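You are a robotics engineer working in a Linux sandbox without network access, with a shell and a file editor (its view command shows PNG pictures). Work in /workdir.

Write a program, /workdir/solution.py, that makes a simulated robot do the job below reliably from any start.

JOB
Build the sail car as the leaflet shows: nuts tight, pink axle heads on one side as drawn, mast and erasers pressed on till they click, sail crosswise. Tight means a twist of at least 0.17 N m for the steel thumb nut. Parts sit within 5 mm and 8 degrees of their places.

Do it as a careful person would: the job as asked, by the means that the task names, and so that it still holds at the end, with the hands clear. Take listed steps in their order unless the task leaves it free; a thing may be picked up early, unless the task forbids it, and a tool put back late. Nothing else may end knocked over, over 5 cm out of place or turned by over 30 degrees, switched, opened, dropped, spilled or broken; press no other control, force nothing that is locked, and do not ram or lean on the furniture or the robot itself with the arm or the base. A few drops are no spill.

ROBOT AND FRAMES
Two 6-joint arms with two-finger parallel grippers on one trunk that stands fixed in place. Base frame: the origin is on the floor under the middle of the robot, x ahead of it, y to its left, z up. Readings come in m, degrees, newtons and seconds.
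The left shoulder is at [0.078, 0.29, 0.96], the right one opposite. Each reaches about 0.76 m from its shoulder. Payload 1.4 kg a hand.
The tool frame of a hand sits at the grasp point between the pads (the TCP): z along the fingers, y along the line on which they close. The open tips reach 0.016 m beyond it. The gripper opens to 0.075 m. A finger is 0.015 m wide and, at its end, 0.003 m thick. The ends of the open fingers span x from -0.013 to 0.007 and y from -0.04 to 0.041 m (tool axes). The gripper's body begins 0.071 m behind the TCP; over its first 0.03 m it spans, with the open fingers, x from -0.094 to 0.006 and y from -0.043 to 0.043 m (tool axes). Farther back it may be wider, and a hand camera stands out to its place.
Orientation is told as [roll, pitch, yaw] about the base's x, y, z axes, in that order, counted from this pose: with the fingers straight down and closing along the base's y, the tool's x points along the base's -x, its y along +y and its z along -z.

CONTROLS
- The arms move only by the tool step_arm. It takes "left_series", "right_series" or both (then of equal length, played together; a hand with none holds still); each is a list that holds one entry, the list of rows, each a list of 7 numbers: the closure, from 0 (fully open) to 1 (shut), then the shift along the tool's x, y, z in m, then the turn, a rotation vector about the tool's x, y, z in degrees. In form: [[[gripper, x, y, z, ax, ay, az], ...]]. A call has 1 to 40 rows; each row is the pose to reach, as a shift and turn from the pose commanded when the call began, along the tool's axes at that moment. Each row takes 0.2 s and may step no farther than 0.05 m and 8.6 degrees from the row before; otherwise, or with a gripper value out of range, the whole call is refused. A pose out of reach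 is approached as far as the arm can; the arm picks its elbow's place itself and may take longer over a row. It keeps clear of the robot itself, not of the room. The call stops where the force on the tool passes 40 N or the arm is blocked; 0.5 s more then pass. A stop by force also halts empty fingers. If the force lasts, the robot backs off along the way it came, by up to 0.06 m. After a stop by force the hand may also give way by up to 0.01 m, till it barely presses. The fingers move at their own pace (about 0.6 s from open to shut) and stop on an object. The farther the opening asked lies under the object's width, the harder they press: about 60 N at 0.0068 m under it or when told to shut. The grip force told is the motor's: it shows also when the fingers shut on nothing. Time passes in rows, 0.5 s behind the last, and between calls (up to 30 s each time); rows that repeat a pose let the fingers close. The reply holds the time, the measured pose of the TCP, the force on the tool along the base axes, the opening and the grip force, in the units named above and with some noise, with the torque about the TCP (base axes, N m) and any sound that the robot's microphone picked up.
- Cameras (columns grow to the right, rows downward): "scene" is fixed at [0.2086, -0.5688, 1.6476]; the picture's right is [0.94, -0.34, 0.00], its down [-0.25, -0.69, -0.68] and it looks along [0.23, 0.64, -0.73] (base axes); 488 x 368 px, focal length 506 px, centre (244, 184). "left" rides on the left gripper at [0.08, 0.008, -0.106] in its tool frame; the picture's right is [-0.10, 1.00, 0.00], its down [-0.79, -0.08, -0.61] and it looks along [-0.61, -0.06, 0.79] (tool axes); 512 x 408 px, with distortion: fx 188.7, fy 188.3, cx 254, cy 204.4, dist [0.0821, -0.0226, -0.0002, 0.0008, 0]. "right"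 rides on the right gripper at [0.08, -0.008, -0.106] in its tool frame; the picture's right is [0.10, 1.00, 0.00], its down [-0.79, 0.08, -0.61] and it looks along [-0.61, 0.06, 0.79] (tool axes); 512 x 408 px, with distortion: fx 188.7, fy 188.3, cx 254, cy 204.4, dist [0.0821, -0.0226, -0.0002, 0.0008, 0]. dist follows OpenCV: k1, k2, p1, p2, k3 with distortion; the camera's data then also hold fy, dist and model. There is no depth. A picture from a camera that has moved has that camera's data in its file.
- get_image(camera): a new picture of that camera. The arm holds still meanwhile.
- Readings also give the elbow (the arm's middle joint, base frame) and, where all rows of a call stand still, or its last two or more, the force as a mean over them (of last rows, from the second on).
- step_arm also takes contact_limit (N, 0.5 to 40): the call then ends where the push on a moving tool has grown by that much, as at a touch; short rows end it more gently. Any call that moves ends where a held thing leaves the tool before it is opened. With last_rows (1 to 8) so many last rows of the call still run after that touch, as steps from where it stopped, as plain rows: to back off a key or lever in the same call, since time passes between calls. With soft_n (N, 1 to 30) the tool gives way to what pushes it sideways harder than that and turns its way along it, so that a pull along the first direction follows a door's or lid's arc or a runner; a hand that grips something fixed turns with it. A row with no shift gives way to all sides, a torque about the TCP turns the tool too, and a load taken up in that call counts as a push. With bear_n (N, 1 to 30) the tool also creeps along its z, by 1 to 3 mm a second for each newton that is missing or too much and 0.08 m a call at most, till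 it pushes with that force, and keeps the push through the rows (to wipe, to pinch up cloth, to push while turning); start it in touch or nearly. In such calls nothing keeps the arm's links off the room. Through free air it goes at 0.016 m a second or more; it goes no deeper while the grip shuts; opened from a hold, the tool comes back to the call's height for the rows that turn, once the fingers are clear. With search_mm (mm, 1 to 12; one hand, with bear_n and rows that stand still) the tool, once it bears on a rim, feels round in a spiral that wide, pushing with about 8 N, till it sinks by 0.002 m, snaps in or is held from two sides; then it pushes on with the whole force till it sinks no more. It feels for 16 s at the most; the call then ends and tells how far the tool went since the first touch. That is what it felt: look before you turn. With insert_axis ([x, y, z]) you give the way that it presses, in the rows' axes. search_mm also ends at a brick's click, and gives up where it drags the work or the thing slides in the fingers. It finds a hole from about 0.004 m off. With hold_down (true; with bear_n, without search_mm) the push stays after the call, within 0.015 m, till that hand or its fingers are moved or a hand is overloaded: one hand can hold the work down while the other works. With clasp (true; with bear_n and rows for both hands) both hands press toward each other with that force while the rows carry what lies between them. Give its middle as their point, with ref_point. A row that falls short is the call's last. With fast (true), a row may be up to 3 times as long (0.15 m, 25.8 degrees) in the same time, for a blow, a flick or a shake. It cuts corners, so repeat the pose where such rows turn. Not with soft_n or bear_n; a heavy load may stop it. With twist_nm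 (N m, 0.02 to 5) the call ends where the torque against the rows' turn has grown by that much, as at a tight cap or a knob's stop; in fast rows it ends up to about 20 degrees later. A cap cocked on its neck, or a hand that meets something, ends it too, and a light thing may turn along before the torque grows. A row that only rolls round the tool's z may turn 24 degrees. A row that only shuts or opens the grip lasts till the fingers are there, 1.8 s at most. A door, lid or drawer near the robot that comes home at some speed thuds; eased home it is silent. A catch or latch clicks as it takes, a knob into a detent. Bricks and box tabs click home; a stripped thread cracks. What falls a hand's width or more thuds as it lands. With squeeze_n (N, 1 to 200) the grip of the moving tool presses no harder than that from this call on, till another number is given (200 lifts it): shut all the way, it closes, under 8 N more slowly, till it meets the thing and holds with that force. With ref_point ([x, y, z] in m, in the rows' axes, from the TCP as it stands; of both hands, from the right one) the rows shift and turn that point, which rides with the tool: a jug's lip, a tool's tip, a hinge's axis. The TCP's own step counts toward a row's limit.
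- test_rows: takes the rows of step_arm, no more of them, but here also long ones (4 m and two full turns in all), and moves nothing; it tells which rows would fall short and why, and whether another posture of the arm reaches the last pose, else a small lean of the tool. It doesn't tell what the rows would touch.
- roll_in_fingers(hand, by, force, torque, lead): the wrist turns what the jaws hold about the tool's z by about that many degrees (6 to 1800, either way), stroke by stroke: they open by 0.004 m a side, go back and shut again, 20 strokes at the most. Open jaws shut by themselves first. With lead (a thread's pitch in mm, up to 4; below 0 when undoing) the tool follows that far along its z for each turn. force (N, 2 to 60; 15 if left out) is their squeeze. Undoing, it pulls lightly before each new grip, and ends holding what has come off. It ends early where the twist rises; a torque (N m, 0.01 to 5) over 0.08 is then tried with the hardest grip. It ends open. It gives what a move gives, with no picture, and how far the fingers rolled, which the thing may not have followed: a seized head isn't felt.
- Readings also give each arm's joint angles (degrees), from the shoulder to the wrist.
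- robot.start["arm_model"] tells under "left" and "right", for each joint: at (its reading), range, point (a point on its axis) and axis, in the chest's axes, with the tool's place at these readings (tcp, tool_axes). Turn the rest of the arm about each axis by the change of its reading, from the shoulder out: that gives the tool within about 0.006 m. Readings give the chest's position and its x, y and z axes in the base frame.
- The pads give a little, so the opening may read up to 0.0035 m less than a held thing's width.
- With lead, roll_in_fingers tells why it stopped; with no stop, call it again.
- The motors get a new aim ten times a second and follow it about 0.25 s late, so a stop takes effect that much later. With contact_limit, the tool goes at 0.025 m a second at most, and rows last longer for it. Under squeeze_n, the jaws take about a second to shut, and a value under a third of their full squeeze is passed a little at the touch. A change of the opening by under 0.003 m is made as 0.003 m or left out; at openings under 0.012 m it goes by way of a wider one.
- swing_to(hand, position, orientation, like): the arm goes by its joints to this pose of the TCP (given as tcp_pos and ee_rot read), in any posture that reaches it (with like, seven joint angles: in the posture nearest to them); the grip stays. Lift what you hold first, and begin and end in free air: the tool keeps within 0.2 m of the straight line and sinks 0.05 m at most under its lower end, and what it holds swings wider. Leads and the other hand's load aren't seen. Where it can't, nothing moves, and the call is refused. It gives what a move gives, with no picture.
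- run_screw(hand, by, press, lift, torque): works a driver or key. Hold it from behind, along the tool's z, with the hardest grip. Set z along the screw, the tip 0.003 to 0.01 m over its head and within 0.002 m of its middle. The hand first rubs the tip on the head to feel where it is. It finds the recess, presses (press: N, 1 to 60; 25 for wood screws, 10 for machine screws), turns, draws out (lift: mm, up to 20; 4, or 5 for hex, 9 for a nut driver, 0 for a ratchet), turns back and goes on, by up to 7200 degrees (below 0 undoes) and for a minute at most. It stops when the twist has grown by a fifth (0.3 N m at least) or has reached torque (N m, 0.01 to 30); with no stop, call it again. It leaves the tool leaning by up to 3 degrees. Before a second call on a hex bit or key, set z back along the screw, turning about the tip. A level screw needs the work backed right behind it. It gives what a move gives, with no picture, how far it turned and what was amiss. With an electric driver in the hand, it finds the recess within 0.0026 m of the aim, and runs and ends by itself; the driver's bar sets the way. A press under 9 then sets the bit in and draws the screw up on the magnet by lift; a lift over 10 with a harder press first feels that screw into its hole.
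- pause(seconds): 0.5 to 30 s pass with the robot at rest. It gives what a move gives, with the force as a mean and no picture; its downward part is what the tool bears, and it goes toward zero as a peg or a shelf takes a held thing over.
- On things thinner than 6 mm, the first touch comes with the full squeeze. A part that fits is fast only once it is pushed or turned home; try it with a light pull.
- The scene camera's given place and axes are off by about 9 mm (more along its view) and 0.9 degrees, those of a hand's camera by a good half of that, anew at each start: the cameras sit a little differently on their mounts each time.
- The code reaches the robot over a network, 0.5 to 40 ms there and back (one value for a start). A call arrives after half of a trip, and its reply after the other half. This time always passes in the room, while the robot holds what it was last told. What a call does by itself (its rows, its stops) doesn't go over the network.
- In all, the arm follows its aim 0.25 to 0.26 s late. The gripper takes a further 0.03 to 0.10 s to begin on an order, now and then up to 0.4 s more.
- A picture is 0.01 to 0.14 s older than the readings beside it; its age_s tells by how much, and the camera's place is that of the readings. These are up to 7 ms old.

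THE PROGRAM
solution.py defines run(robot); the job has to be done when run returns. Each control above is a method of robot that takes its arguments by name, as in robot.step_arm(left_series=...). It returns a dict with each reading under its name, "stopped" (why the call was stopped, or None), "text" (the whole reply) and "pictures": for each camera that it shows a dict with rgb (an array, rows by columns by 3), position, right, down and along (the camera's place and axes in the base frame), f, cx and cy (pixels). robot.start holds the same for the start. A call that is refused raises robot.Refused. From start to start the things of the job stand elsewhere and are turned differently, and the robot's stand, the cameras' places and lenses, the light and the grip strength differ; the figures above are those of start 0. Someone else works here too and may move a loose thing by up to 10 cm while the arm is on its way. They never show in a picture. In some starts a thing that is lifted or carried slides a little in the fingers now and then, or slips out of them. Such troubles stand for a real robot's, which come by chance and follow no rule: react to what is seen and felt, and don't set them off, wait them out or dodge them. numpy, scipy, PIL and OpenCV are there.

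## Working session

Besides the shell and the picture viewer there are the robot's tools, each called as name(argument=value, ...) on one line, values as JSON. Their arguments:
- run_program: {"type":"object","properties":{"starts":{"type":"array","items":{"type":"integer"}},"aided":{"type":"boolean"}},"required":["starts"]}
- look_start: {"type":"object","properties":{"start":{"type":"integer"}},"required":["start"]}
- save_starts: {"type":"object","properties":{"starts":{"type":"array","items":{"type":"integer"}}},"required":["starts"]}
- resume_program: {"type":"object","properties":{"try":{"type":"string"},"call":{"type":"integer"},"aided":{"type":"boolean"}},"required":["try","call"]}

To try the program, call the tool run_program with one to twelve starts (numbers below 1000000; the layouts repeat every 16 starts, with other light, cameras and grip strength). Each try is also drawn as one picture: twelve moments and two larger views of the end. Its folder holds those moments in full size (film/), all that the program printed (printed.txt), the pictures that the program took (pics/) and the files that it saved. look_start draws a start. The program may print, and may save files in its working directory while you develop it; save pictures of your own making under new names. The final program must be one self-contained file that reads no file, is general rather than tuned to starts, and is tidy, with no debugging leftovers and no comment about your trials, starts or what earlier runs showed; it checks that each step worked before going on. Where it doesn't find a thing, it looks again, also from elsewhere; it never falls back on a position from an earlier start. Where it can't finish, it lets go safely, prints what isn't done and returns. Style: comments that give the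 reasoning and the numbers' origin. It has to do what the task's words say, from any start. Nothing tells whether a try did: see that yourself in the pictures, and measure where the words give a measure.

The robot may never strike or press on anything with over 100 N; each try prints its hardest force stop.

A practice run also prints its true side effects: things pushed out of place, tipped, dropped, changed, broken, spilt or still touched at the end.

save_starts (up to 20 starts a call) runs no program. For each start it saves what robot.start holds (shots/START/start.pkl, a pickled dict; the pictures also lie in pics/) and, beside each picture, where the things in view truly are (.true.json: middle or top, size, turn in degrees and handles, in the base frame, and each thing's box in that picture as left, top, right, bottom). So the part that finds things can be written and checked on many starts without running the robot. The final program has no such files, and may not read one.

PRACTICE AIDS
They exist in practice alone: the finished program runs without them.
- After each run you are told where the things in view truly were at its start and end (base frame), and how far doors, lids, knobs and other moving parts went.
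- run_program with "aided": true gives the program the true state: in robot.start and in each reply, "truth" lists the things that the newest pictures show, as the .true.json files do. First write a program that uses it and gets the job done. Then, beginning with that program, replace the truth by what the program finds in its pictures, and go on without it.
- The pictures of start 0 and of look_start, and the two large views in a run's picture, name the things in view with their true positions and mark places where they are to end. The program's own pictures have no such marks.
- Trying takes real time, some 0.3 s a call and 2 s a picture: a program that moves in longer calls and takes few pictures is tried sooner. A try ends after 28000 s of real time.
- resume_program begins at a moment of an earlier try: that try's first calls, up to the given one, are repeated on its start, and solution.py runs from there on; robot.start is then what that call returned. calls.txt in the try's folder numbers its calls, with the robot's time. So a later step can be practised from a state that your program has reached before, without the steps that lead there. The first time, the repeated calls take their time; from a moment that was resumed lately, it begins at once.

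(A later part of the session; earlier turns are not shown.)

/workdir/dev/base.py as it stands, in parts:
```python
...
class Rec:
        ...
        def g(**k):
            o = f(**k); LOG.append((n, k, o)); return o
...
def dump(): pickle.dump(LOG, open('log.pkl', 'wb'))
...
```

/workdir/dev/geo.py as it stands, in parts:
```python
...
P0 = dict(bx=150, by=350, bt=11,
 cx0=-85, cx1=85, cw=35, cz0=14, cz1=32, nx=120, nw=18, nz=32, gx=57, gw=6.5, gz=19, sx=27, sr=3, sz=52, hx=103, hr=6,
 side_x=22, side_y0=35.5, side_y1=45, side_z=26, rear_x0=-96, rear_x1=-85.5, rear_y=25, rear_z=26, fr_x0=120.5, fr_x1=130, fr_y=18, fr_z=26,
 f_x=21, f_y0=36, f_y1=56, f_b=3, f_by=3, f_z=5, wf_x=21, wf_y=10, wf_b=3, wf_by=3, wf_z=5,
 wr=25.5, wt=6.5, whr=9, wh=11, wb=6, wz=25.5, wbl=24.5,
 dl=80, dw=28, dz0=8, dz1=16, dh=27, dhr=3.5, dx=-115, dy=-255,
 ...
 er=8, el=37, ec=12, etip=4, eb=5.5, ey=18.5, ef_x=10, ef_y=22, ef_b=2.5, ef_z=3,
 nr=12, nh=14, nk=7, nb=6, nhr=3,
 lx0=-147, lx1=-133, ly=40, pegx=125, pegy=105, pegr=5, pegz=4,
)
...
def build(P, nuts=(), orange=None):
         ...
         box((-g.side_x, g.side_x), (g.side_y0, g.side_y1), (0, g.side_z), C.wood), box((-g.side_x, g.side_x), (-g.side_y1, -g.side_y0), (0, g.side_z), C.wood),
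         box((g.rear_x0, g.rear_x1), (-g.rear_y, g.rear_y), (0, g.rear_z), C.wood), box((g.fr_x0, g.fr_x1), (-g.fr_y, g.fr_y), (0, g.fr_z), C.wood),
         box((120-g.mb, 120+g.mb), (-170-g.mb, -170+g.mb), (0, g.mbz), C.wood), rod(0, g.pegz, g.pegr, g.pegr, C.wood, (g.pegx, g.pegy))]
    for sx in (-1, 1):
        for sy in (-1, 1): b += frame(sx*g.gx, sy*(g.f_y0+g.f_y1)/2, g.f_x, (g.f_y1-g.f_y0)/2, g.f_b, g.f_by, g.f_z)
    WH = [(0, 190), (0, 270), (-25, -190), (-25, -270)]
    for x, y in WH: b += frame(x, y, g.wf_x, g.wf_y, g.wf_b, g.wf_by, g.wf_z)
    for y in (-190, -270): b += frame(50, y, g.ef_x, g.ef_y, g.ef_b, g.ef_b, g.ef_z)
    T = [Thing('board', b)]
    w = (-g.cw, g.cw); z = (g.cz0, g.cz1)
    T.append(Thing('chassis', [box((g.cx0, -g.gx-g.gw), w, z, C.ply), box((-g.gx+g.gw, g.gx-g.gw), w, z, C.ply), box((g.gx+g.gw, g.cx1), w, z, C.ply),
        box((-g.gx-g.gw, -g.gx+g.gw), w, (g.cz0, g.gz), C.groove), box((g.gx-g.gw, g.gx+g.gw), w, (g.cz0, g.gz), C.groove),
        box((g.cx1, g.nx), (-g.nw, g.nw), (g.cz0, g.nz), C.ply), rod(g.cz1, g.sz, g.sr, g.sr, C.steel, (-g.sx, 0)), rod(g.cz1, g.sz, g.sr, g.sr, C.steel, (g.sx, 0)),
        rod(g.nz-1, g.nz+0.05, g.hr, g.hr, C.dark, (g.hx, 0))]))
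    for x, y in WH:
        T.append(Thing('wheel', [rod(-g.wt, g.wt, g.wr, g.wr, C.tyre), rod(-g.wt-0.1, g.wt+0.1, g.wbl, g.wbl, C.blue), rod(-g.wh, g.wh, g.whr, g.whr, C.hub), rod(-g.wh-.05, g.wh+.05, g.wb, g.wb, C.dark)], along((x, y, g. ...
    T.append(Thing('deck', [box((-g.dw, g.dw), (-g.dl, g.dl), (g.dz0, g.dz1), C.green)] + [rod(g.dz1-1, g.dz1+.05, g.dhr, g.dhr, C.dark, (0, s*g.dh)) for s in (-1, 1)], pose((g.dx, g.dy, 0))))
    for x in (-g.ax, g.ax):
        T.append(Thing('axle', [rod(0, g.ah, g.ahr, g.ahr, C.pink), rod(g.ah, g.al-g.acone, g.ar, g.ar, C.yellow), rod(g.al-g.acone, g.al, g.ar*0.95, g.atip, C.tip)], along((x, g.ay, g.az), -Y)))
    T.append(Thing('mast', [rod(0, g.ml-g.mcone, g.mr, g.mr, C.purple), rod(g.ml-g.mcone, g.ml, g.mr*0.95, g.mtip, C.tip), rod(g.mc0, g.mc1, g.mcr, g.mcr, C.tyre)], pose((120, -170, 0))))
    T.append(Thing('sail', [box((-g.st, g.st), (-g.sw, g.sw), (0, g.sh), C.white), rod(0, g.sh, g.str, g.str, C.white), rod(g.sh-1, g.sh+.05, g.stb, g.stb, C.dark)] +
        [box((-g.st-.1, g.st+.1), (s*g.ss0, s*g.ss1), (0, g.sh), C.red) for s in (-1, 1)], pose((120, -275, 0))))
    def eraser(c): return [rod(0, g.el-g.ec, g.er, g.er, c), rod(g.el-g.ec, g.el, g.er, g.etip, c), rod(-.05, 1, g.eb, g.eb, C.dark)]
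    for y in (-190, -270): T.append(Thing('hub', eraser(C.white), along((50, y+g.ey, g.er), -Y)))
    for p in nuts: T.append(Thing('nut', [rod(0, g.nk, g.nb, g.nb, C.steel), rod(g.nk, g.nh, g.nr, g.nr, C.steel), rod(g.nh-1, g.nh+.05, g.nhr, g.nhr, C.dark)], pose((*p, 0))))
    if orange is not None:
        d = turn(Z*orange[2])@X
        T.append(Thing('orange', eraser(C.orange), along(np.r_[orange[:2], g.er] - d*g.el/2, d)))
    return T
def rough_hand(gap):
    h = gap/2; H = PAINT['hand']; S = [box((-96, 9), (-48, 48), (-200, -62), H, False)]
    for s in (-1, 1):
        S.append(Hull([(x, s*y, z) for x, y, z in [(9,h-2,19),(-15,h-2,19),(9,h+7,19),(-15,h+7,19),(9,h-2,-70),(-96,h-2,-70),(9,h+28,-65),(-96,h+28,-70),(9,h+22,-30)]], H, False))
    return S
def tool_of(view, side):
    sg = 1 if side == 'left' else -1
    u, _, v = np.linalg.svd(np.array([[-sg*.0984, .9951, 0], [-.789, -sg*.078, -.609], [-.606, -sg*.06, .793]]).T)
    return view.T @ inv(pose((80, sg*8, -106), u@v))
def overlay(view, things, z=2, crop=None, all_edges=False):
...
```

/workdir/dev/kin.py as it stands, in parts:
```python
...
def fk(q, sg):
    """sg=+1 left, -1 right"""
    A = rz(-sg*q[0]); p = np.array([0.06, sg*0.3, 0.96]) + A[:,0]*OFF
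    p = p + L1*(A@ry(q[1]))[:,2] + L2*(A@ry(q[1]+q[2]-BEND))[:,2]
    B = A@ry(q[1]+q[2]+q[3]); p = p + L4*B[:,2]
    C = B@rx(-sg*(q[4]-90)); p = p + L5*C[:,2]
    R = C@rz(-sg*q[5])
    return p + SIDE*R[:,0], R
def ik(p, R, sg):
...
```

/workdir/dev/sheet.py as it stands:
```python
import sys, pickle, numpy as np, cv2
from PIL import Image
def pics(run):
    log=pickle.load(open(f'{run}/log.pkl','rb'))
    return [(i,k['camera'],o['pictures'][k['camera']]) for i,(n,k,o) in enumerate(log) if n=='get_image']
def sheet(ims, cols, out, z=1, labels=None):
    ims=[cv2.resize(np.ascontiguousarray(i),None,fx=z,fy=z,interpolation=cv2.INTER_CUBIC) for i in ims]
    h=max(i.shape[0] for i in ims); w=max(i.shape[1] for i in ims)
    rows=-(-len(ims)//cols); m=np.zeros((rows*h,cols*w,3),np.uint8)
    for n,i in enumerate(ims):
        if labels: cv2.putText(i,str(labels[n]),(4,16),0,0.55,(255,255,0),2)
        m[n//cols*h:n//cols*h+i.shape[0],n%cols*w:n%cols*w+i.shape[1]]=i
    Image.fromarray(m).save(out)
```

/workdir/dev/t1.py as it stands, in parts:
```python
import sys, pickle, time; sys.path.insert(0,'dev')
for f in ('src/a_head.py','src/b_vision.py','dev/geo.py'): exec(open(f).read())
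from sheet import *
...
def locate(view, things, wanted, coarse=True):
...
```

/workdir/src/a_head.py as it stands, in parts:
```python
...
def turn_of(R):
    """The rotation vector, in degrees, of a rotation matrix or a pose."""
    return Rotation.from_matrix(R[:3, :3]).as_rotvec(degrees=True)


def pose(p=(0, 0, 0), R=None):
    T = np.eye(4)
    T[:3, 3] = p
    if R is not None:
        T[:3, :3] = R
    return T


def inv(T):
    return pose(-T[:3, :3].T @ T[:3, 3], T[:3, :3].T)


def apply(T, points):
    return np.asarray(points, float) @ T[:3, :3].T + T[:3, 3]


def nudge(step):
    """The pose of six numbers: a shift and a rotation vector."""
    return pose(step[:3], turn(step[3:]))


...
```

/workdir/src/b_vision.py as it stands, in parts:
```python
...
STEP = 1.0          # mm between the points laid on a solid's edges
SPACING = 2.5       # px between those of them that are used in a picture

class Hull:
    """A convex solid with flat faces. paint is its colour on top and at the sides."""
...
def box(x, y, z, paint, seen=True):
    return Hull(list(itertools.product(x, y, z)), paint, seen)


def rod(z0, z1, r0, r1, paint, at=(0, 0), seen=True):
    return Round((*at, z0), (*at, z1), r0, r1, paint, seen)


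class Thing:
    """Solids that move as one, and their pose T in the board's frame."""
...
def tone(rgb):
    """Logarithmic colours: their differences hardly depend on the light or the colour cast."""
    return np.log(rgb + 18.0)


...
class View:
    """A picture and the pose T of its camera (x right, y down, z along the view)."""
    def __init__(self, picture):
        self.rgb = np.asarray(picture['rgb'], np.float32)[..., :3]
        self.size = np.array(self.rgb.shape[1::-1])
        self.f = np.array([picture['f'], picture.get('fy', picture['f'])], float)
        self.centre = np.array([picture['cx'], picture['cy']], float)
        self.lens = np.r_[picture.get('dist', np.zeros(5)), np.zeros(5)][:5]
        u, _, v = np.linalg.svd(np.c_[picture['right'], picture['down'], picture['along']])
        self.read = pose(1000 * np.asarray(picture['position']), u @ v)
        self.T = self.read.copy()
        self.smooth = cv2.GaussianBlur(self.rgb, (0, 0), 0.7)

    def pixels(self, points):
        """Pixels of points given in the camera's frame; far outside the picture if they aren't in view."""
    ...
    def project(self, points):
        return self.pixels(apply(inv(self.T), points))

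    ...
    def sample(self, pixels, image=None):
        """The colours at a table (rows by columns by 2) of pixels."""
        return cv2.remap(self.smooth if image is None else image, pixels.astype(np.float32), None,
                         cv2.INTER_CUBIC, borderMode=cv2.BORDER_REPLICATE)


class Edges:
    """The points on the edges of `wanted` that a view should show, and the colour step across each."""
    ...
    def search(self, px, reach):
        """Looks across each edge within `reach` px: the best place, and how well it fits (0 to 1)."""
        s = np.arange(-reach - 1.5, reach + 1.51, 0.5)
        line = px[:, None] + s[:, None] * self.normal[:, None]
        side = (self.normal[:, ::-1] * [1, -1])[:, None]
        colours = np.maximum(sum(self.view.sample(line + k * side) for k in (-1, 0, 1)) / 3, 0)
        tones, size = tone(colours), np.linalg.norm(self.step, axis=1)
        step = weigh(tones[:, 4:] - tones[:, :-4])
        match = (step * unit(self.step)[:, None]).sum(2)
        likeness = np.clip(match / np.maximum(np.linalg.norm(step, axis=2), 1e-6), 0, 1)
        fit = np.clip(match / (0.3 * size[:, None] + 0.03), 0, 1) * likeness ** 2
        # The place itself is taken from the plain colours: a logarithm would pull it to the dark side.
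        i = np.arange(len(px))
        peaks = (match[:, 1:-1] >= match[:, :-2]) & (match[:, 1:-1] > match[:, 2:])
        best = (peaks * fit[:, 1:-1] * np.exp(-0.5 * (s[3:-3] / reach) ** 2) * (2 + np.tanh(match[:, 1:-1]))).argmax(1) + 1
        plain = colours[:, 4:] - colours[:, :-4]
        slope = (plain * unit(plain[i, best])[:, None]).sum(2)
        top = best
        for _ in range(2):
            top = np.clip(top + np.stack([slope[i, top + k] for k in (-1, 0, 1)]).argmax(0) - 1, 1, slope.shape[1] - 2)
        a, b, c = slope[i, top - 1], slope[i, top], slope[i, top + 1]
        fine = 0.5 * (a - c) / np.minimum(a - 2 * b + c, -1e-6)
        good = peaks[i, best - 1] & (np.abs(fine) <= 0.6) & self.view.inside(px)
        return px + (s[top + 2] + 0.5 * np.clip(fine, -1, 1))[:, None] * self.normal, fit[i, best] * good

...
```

View /workdir/tmp/a.png

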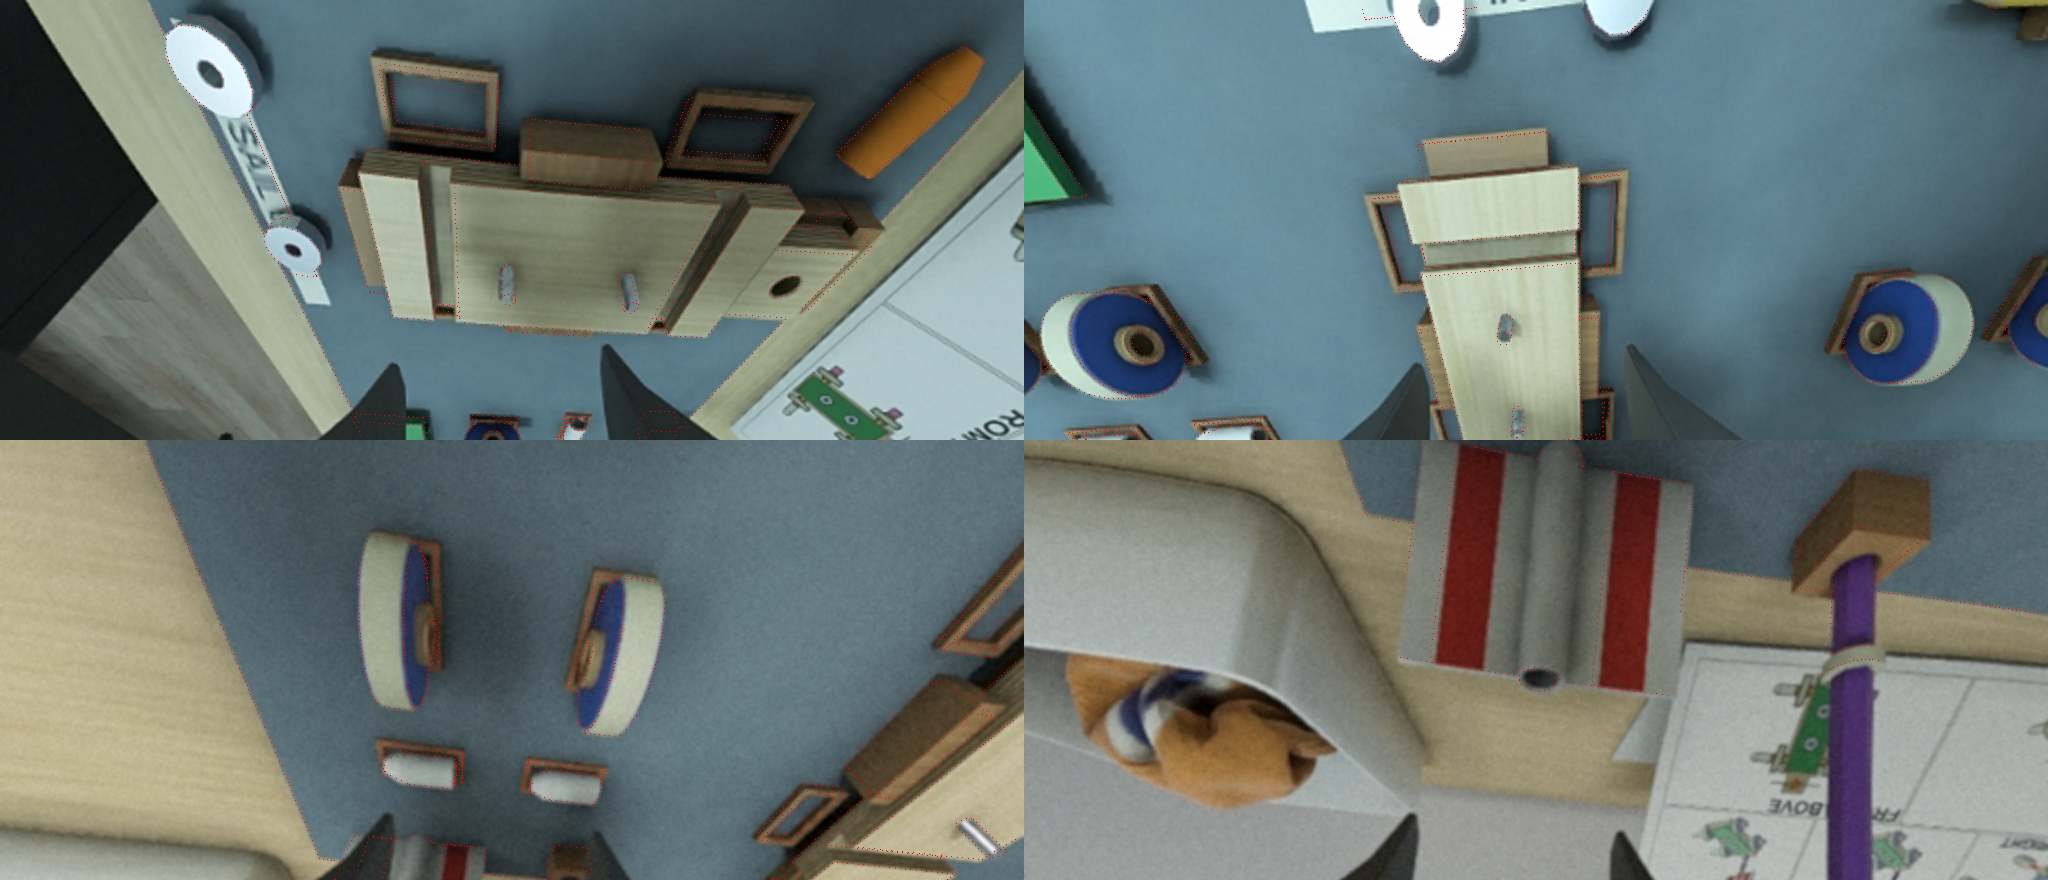

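```bash
cd /workdir; python3 - <<'E'
s=open('dev/geo.py').read()
s=s.replace(" lx0=-147, lx1=-133, ly=40,"," v_y0=205, v_y1=290, v_hy=3.5, v_x0=2, v_x1=14, v_z0=12, v_z1=18, ds_x=31, ds_y=45, ds_hy=4, sup_x=70, sup_y=25,\n lx0=-147, lx1=-129, ly=46,").replace("f_y1=56","f_y1=59")
s=s.replace("    T = [Thing('board', b)]","""    for x in (-g.ax, g.ax):
        for y in (g.v_y0, g.v_y1):
            for s in (-1, 1): b.append(Hull([(x+s*a, y+t*g.v_hy, z) for t in (-1, 1) for a, z in ((0,0),(g.v_x1,0),(g.v_x1,g.v_z1),(g.v_x0+6,g.v_z1),(0,g.v_z0-2))], C.wood))
    for s in (-1, 1): b.append(box((g.dx-g.ds_x, g.dx+g.ds_x), (g.dy+s*g.ds_y-g.ds_hy, g.dy+s*g.ds_y+g.ds_hy), (0, g.dz0), C.wood))
    b.append(box((-g.sup_x, g.sup_x+40), (-g.sup_y+10, g.sup_y-10), (0, g.cz0), C.dark, False))
    T = [Thing('board', b)]""")
s=s.replace("(9,h+28,-65),(-96,h+28,-70),(9,h+22,-30)]","(9,h+32,-65),(-96,h+32,-70),(12,h+26,-25)]")
open('dev/geo.py','w').write(s)
E
cat > dev/ba.py <<'E'
import json
exec(open('dev/t1.py').read().split("if __name__")[0])
def moved(s0, s1, Pl):
    if isinstance(s0, Hull):
        if np.allclose(s0.corners, s1.corners): return Pl
        A = np.linalg.lstsq(np.c_[s0.corners, np.ones(len(s0.corners))], s1.corners, rcond=None)[0]
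        return np.c_[Pl, np.ones(len(Pl))] @ A
    q = apply(inv(s0.frame), Pl); t = q[:, 2]/s0.length
    k = (s1.r0+s1.slope*s1.length*t)/(s0.r0+s0.slope*s0.length*t)
    return apply(s1.frame, np.c_[q[:, :2]*k[:, None], t*s1.length])
def bundle(P, V, mk, free, iters, extra=lambda v: [Thing('hand', rough_hand(75), tool_of(v, v.side))], prior=3., campr=(8,8,8,3,3,3.), lens=False):
    P = dict(P); names = list(free); nP = len(names); nG = 6
    G = np.zeros(nG)
    for reach in iters:
        things = mk(P); alt = [mk({**P, n: P[n]+0.05}) for n in names]
        N = nP + nG + 6*len(V); H = np.zeros((N, N)); b = np.zeros(N); res = []
        for k, v in enumerate(V):
            e = Edges(v, things+extra(v), things)
            found, fit = e.search(e.px, reach); gap = ((found-e.px)*e.normal).sum(1)
            J = np.zeros((len(e), nP+nG+6))
            keys = e.owner*1000+e.solid
            groups = [(u//1000, u%1000, np.flatnonzero(keys == u)) for u in np.unique(keys)]
            for j, a in enumerate(alt):
                Pn = e.points.copy()
                for o, s, i in groups:
                    Pn[i] = apply(a[o].T, moved(things[o].solids[s], a[o].solids[s], apply(inv(things[o].T), e.points[i])))
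                J[:, j] = ((v.project(Pn)-e.px)*e.normal).sum(1)/0.05
            d = (e.px-v.centre); r2 = ((d/v.f)**2).sum(1)
            J[:, nP+(v.side == 'right')] = -np.tanh(e.step.mean(1)/0.45*1.5)   # shift to the dark side
            if lens:
                J[:, nP+2] = e.normal[:, 0]; J[:, nP+3] = e.normal[:, 1]; J[:, nP+4] = (d*e.normal).sum(1)/188; J[:, nP+5] = (d*e.normal).sum(1)*r2/188
            gap = gap - J[:, nP:nP+nG]@G
            Pc = apply(inv(v.T), e.points)
            for j in range(6): J[:, nP+nG+j] = ((v.pixels(apply(inv(nudge(np.eye(6)[j]*.01)), Pc))-e.px)*e.normal).sum(1)/.01
            w = fit*(0.15+0.85*e.plain)/(1+(gap/max(.45, reach/3))**2)**1.5
            idx = np.r_[np.arange(nP+nG), nP+nG+6*k+np.arange(6)]
            H[np.ix_(idx, idx)] += J.T@(J*w[:, None]); b[idx] += J.T@(gap*w); res.append(gap[(fit > .5) & (e.plain > .8)])
        H += np.diag(np.r_[np.full(nP, 1/prior**2), np.full(nG, 1.), np.tile(1/np.array(campr)**2, len(V))])
        x = np.linalg.solve(H, b); sd = np.sqrt(np.diag(np.linalg.inv(H)))
        for j, n in enumerate(names): P[n] += x[j]*1.3
        G += x[nP:nP+nG]
        for k, v in enumerate(V): v.T = v.T @ nudge(x[nP+nG+6*k:][:6])
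        r = np.concatenate(res); print('reach', reach, 'mad', np.median(np.abs(r)).round(3), len(r), 'G', G, 'max step', np.abs(x[:nP]).max().round(2) if nP else 0, flush=True)
    return P, dict(zip(names, sd))
def load():
    Ps = pics('runs/004_start15')[:34]; V = []
    for (i, c, p), T in zip(Ps, pickle.load(open('tmp/poses.pkl', 'rb'))):
        v = View(p); v.side = c; v.read = inv(pose((448,95,751)))@v.read; v.T = T; V.append(v)
    return V
mk = lambda P: build(P, [(-132,51),(-131,-14)], (115,59,73))
if __name__ == '__main__':
    V = load()
    try: P = {**P0, **json.load(open('tmp/P.json'))}
    except FileNotFoundError: P = dict(P0)
    for a in sys.argv[1:]:
        k, x = a.split('='); P[k] = float(x)
    free = [k for k in P0 if k not in ('bx', 'by', 'sup_x', 'sup_y')]
    P, sd = bundle(P, V, mk, free, (4, 3, 3, 2, 2, 1.5, 1.5))
    print(' '.join(f'{k}={P[k]:.1f}' + (f'(±{sd[k]:.1f})' if sd[k] > .15 else '') for k in free))
    json.dump(P, open('tmp/P.json', 'w')); pickle.dump([v.T for v in V], open('tmp/poses.pkl', 'wb'))
    things = mk(P)
    sheet([overlay(V[k], things, 4, c) for k, c in ((4,(60,0,300,120)),(4,(250,0,490,120)),(8,(40,30,280,150)),(8,(200,30,440,150)),(21,(90,50,330,170)),(16,(70,0,310,120)))], 2, 'tmp/a.png')
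E
time python3 dev/ba.py
```

```text
reach 4 mad 0.385 28120 G [0.09 0.22 0.   0.   0.   0.  ] max step 2.4
reach 3 mad 0.193 29789 G [0.13 0.29 0.   0.   0.   0.  ] max step 1.0
reach 3 mad 0.155 30090 G [0.14 0.31 0.   0.   0.   0.  ] max step 0.9
reach 2 mad 0.148 29799 G [0.15 0.33 0.   0.   0.   0.  ] max step 0.52
reach 2 mad 0.142 29833 G [0.15 0.33 0.   0.   0.   0.  ] max step 0.46
reach 1.5 mad 0.14 29626 G [0.16 0.34 0.   0.   0.   0.  ] max step 0.6
reach 1.5 mad 0.136 29642 G [0.16 0.34 0.   0.   0.   0.  ] max step 0.41
bt=11.3 cx0=-84.8 cx1=84.7 cw=34.9 cz0=14.6 cz1=32.0 nx=119.9 nw=19.8 nz=32.0 gx=58.1 gw=5.8 gz=20.9 sx=28.0 sr=3.0 sz=51.1(±0.3) hx=102.5 hr=5.7 side_x=25.8 side_y0=35.8 side_y1=45.4 side_z=26.0 rear_x0=-97.5 rear_x1=-85.9(±0.2) rear_y=23.8 rear_z=21.9 fr_x0=117.8(±1.5) fr_x1=129.2(±0.7) fr_y=19.6(±0.6) fr_z=26.0(±0.8) f_x=21.9 f_y0=35.5 f_y1=59.1 f_b=3.8 f_by=3.5 f_z=5.8 wf_x=22.0 wf_y=12.1 wf_b=3.2(±0.3) wf_by=3.3 wf_z=5.9 wr=25.5 wt=5.9 whr=9.3 wh=10.8 wb=6.4 wz=25.7 wbl=24.7 dl=80.0 dw=27.9 dz0=8.4(±0.3) dz1=16.2 dh=27.8(±0.2) dhr=4.1(±0.2) dx=-115.0 dy=-255.0 ar=4.9 ahr=8.3 ah=13.9 al=158.8(±0.4) acone=15.3(±0.4) atip=1.0 az=17.2 ay=318.5(±0.2) ax=120.1 mr=5.3 ml=161.9(±2.1) mcone=14.4(±2.1) mtip=0.4(±3.0) mc0=54.8(±0.3) mc1=60.1(±0.5) mcr=7.6(±0.4) mb=12.7 mbz=22.2 sw=45.6 sh=75.0 st=0.9 str=7.3(±0.2) stb=5.3(±0.3) ss0=18.8 ss1=34.2 er=8.4 el=36.9 ec=8.2(±0.2) etip=3.8 eb=6.6(±0.2) ey=18.2 ef_x=11.9 ef_y=23.2 ef_b=3.3(±0.2) ef_z=3.3 nr=11.9 nh=13.8 nk=3.0(±0.6) nb=10.9(±0.2) nhr=3.5 v_y0=205.1 v_y1=285.1 v_hy=3.9 v_x0=4.5(±0.3) v_x1=13.7 v_z0=13.2(±0.6) v_z1=17.0(±0.2) ds_x=29.9(±0.3) ds_y=48.3(±0.4) ds_hy=5.4(±0.4) lx0=-145.1 lx1=-131.0 ly=48.0(±0.4) pegx=125.1 pegy=105.2 pegr=4.7 pegz=7.4(±0.2)
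real	1m8.071s
user	1m36.220s
sys	0m0.387s
```

View /workdir/tmp/a.png

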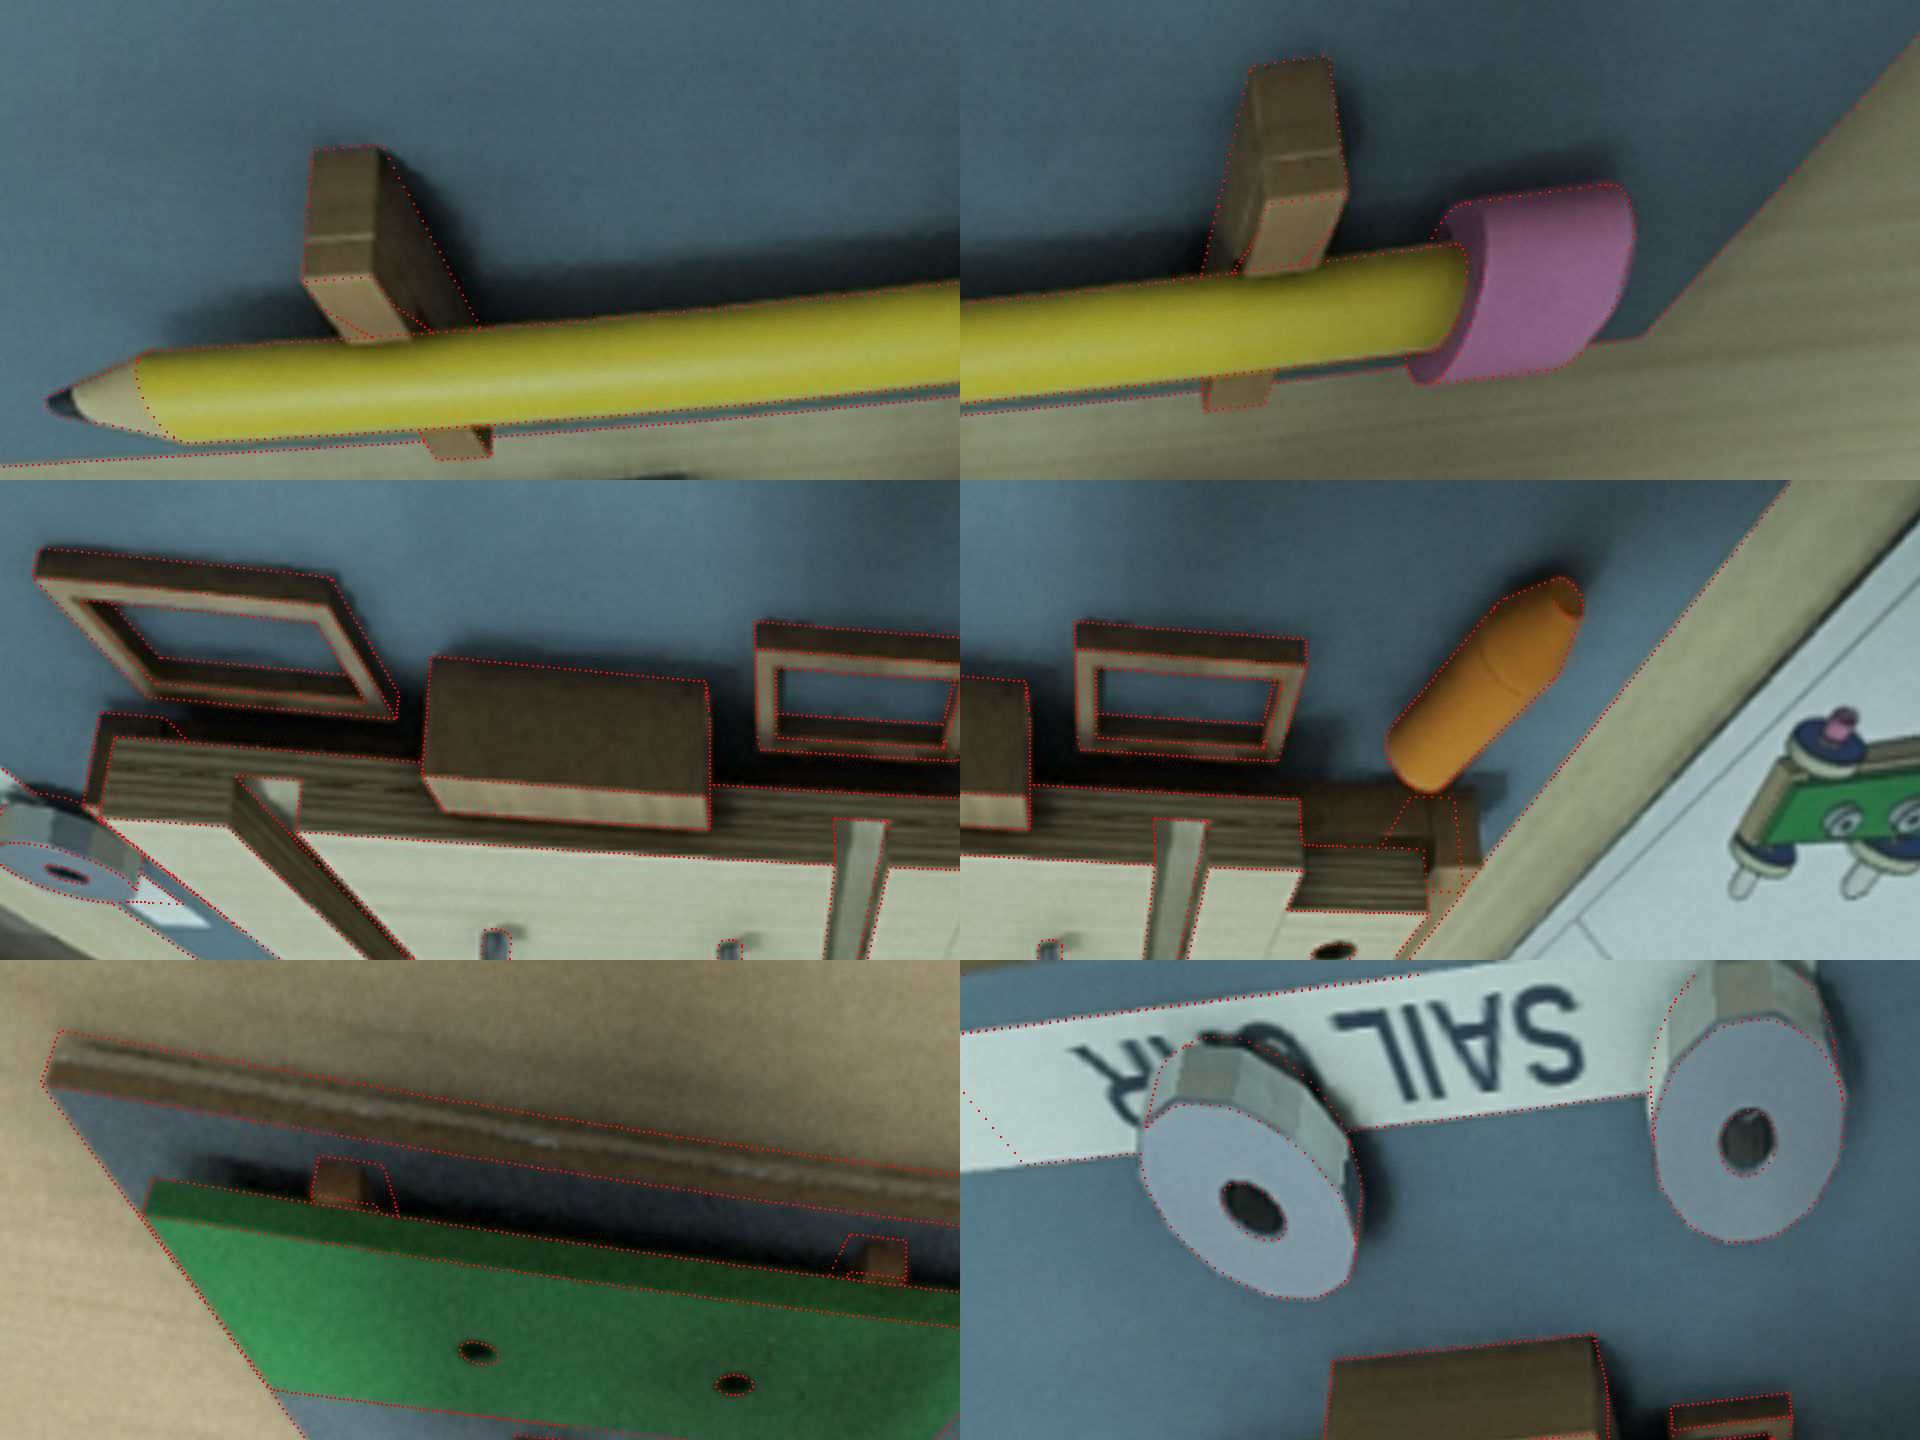

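```bash
cd /workdir; python3 - <<'E'
s=open('dev/geo.py').read()
s=s.replace("for s in (-1, 1): b.append(Hull([(x+s*a, y+t*g.v_hy, z) for t in (-1, 1) for a, z in ((0,0),(g.v_x1,0),(g.v_x1,g.v_z1),(g.v_x0+6,g.v_z1),(0,g.v_z0-2))], C.wood))",
"for xx, zz in (((x-g.v_x1, x-g.v_x0), g.v_z1), ((x+g.v_x0, x+g.v_x1), g.v_z1), ((x-g.v_x0, x+g.v_x0), 12)): b.append(box(xx, (y-g.v_hy, y+g.v_hy), (0, zz), C.wood))")
s=s.replace("b.append(box((-g.sup_x, g.sup_x+40), (-g.sup_y+10, g.sup_y-10), (0, g.cz0), C.dark, False))","b.append(box((-85.5, 120.5), (-g.fr_y, g.fr_y), (0, 14), C.wood))")
s=s.replace("[rod(0, g.nk, g.nb, g.nb, C.steel), rod(g.nk, g.nh, g.nr, g.nr, C.steel),","[rod(0, g.nh, g.nr, g.nr, C.steel),").replace(" nk=7, nb=6,","")
s=s.replace("rod(g.al-g.acone, g.al, g.ar*0.95, g.atip, C.tip)]","rod(g.al-g.acone, g.al-g.alead, g.ar, g.aleadr, C.tip), rod(g.al-g.alead, g.al, g.aleadr, g.atip, C.dark)]").replace("ar=5.6,","alead=4.5, aleadr=2, mlead=4.5, mleadr=2, ar=5.6,")
s=s.replace("rod(g.ml-g.mcone, g.ml, g.mr*0.95, g.mtip, C.tip),","rod(g.ml-g.mcone, g.ml-g.mlead, g.mr, g.mleadr, C.tip), rod(g.ml-g.mlead, g.ml, g.mleadr, g.mtip, C.purple),")
open('dev/geo.py','w').write(s)
s=open('src/b_vision.py').read()
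s=s.replace("""        self.smooth = cv2.GaussianBlur(self.rgb, (0, 0), 0.7)
""","""        self.light = cv2.GaussianBlur((self.rgb / 255) ** GAMMA, (0, 0), 0.7)
""").replace("self.smooth if image is None","self.light if image is None").replace("The colours at a table","The light (or another image) at a table")
s=s.replace("tones, size = tone(colours),","tones, size = tone(255 * colours ** (1 / GAMMA)),")
s=s.replace("# The place itself is taken from the plain colours: a logarithm would pull it to the dark side.","# The lens blurs light, not pixel values: so the place itself is taken from the light.")
s=s.replace("SPACING = 2.5 ","GAMMA = 2.2         # pixel values go with this root of the light\nSPACING = 2.5 ")
s=s.replace("np.minimum(a - 2 * b + c, -1e-6)","np.minimum(a - 2 * b + c, -1e-9)")
open('src/b_vision.py','w').write(s)
s=open('dev/ba.py').read()
s=s.replace("(4, 3, 3, 2, 2, 1.5, 1.5))","(3, 3, 2, 2, 1.5, 1.5), lens=True)")
s=s[:s.index("    sheet([overlay")]+"    sheet([overlay(V[k], things, 3, c) for k, c in ((13,(120,0,420,120)),(26,(170,0,470,280)),(20,(100,0,400,120)),(14,(0,130,300,260)))], 2, 'tmp/a.png')\n"
open('dev/ba.py','w').write(s)
E
time python3 dev/ba.py fr_x0=120.5 fr_x1=132 fr_y=24 fr_z=22 ly=60 v_x0=5.6 ds_y=50 ds_hy=4 ds_x=32 ml=162 mtip=1 al=159.5
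```

```text
reach 3 mad 0.145 29561 G [-0.01  0.05 -0.3  -0.54 -0.01 -0.03] max step 0.83
reach 3 mad 0.133 29389 G [-0.02  0.05 -0.37 -0.69 -0.04 -0.03] max step 0.39
reach 2 mad 0.132 29016 G [-0.01  0.06 -0.38 -0.7  -0.02 -0.03] max step 0.23
reach 2 mad 0.128 28834 G [-0.01  0.06 -0.38 -0.69 -0.01 -0.03] max step 0.19
reach 1.5 mad 0.124 28123 G [-0.01  0.06 -0.38 -0.66  0.   -0.03] max step 0.09
reach 1.5 mad 0.122 28146 G [-0.01  0.06 -0.38 -0.64  0.01 -0.03] max step 0.06
bt=11.2 cx0=-84.9 cx1=84.8 cw=34.9 cz0=14.7 cz1=32.1 nx=120.1 nw=19.9 nz=32.1 gx=58.1 gw=5.8 gz=21.0 sx=28.0 sr=3.0 sz=51.1(±0.3) hx=102.5 hr=5.8 side_x=25.8 side_y0=35.8 side_y1=45.4 side_z=26.0 rear_x0=-97.6 rear_x1=-85.7(±0.2) rear_y=23.8 rear_z=21.8 fr_x0=121.0(±0.4) fr_x1=132.6(±0.2) fr_y=23.9 fr_z=22.3(±0.2) f_x=21.9 f_y0=35.8 f_y1=59.1 f_b=3.7 f_by=3.3 f_z=5.8 wf_x=22.0 wf_y=12.1 wf_b=2.8(±0.3) wf_by=3.3 wf_z=5.9 wr=25.6 wt=5.8 whr=9.3 wh=10.7 wb=6.3 wz=25.8 wbl=24.7 dl=79.9 dw=27.9 dz0=8.4(±0.3) dz1=16.1 dh=27.9(±0.3) dhr=4.3(±0.2) dx=-115.1 dy=-255.0 alead=4.1(±0.3) aleadr=2.0 mlead=4.7(±1.0) mleadr=2.7(±0.8) ar=4.8 ahr=8.3 ah=13.8(±0.2) al=158.2(±0.3) acone=14.5(±0.3) atip=1.3(±0.2) az=17.1 ay=318.5(±0.2) ax=120.2 mr=5.4 ml=162.4(±1.0) mcone=15.0(±1.0) mtip=0.4(±2.7) mc0=54.9(±0.3) mc1=59.9(±0.4) mcr=7.6(±0.4) mb=12.7 mbz=22.1 sw=45.6 sh=74.9 st=0.9 str=7.1(±0.3) stb=5.2(±0.3) ss0=18.8 ss1=34.3 er=8.3 el=36.8 ec=8.3(±0.2) etip=3.8 eb=6.7(±0.3) ey=18.1 ef_x=11.9 ef_y=23.1 ef_b=3.2(±0.2) ef_z=3.2 nr=11.8 nh=13.9 nhr=3.5 v_y0=205.0 v_y1=285.1 v_hy=3.8 v_x0=5.6 v_x1=13.9 v_z0=13.2(±3.0) v_z1=16.6 ds_x=30.1(±0.3) ds_y=49.8(±0.2) ds_hy=3.8(±0.2) lx0=-145.2 lx1=-131.1 ly=59.9 pegx=125.0 pegy=105.2 pegr=4.6 pegz=7.4(±0.2)
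real	1m4.429s
user	1m29.278s
sys	0m0.328s
```

View /workdir/tmp/a.png

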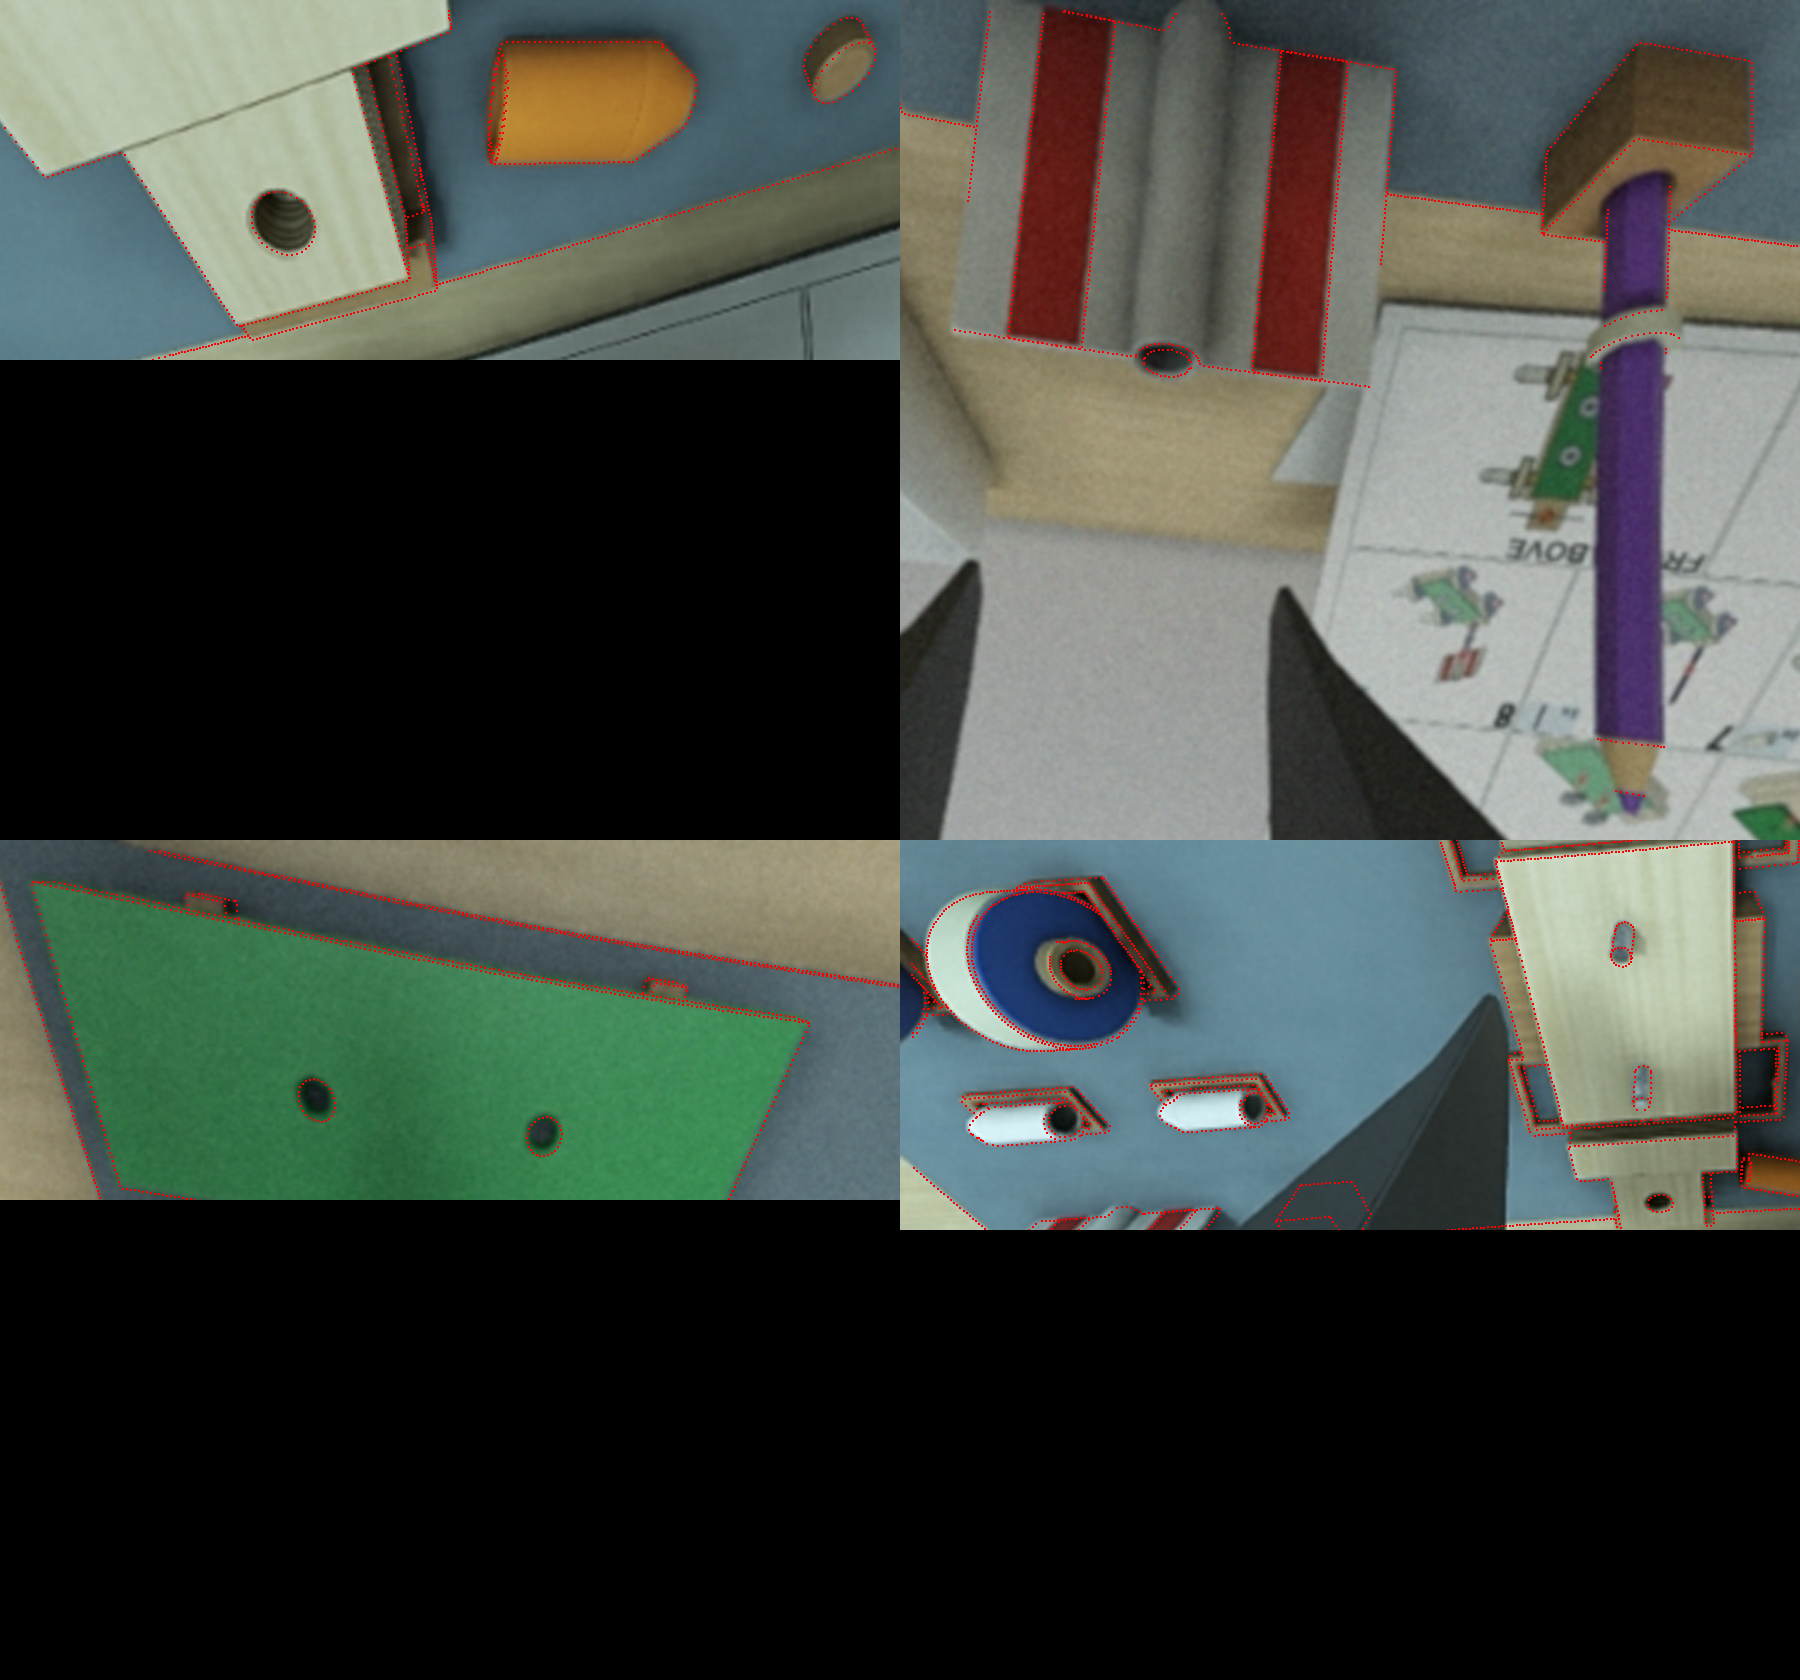

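```bash
cd /workdir; sed -i "s/self.centre = np.array(\[picture\['cx'\], picture\['cy'\]\], float)/self.centre = np.array([picture['cx'], picture['cy']]) - 0.5     # pixel (0, 0) spans 0 to 1/" src/b_vision.py
cat > dev/armfit.py <<'E'
exec(open('dev/ba.py').read().split("if __name__")[0])
import kin
from scipy.optimize import least_squares
V = load(); P = {**P0, **json.load(open('tmp/P.json'))}; things = mk(P)
for v in V:
    v.sd = locate(v, things+[Thing('hand', rough_hand(75), tool_of(v, v.side))], things, False)[2]
pickle.dump([v.T for v in V], open('tmp/poses.pkl', 'wb'))
log = pickle.load(open('runs/004_start15/log.pkl','rb'))
Q = []; 
for i,(n,k,o) in enumerate(log):
    if n=='get_image' and k['camera']!='scene':
        o0=log[i-1][2]; s=k['camera']; Q.append(np.delete(o0[s+'_joint angles'],2))
pickle.dump([(v.side, v.T, v.read, v.sd, q) for v,q in zip(V,Q)], open('tmp/arm.pkl','wb'))
E
python3 dev/armfit.py; cat > dev/armfit2.py <<'E'
import sys, pickle; sys.path.insert(0,'dev')
exec(open('src/a_head.py').read()); import kin
np.set_printoptions(precision=2,suppress=True,linewidth=160)
D = pickle.load(open('tmp/arm.pkl','rb')); B = pose((448,95,751))
for side, sg in (('left',1),('right',-1)):
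    print(side)
    for s,T,read,sd,q in D:
        if s!=side or sd[:3].max()>.7: continue
        p,R = kin.fk(q,sg); F = pose(p*1000,R); M = inv(F)@B@read
        Tt = B@T@inv(M); qq = kin.ik(Tt[:3,3]/1000, Tt[:3,:3], sg)[0]
        print(q, qq-q, M[:3,3], turn_of(M))
E
python3 dev/armfit2.py
```

```text
Traceback (most recent call last):
  File "/workdir/dev/armfit.py", line 1, in <module>
    exec(open('dev/ba.py').read().split("if __name__")[0])
    ~~~~^^^^^^^^^^^^^^^^^^^^^^^^^^^^^^^^^^^^^^^^^^^^^^^^^^
  File "<string>", line 2
    exec(open('dev/t1.py').read().split("
                                        ^
SyntaxError: unterminated string literal (detected at line 2)
Traceback (most recent call last):
  File "/workdir/dev/armfit2.py", line 4, in <module>
    D = pickle.load(open('tmp/arm.pkl','rb')); B = pose((448,95,751))
                    ~~~~^^^^^^^^^^^^^^^^^^^^
FileNotFoundError: [Errno 2] No such file or directory: 'tmp/arm.pkl'
```

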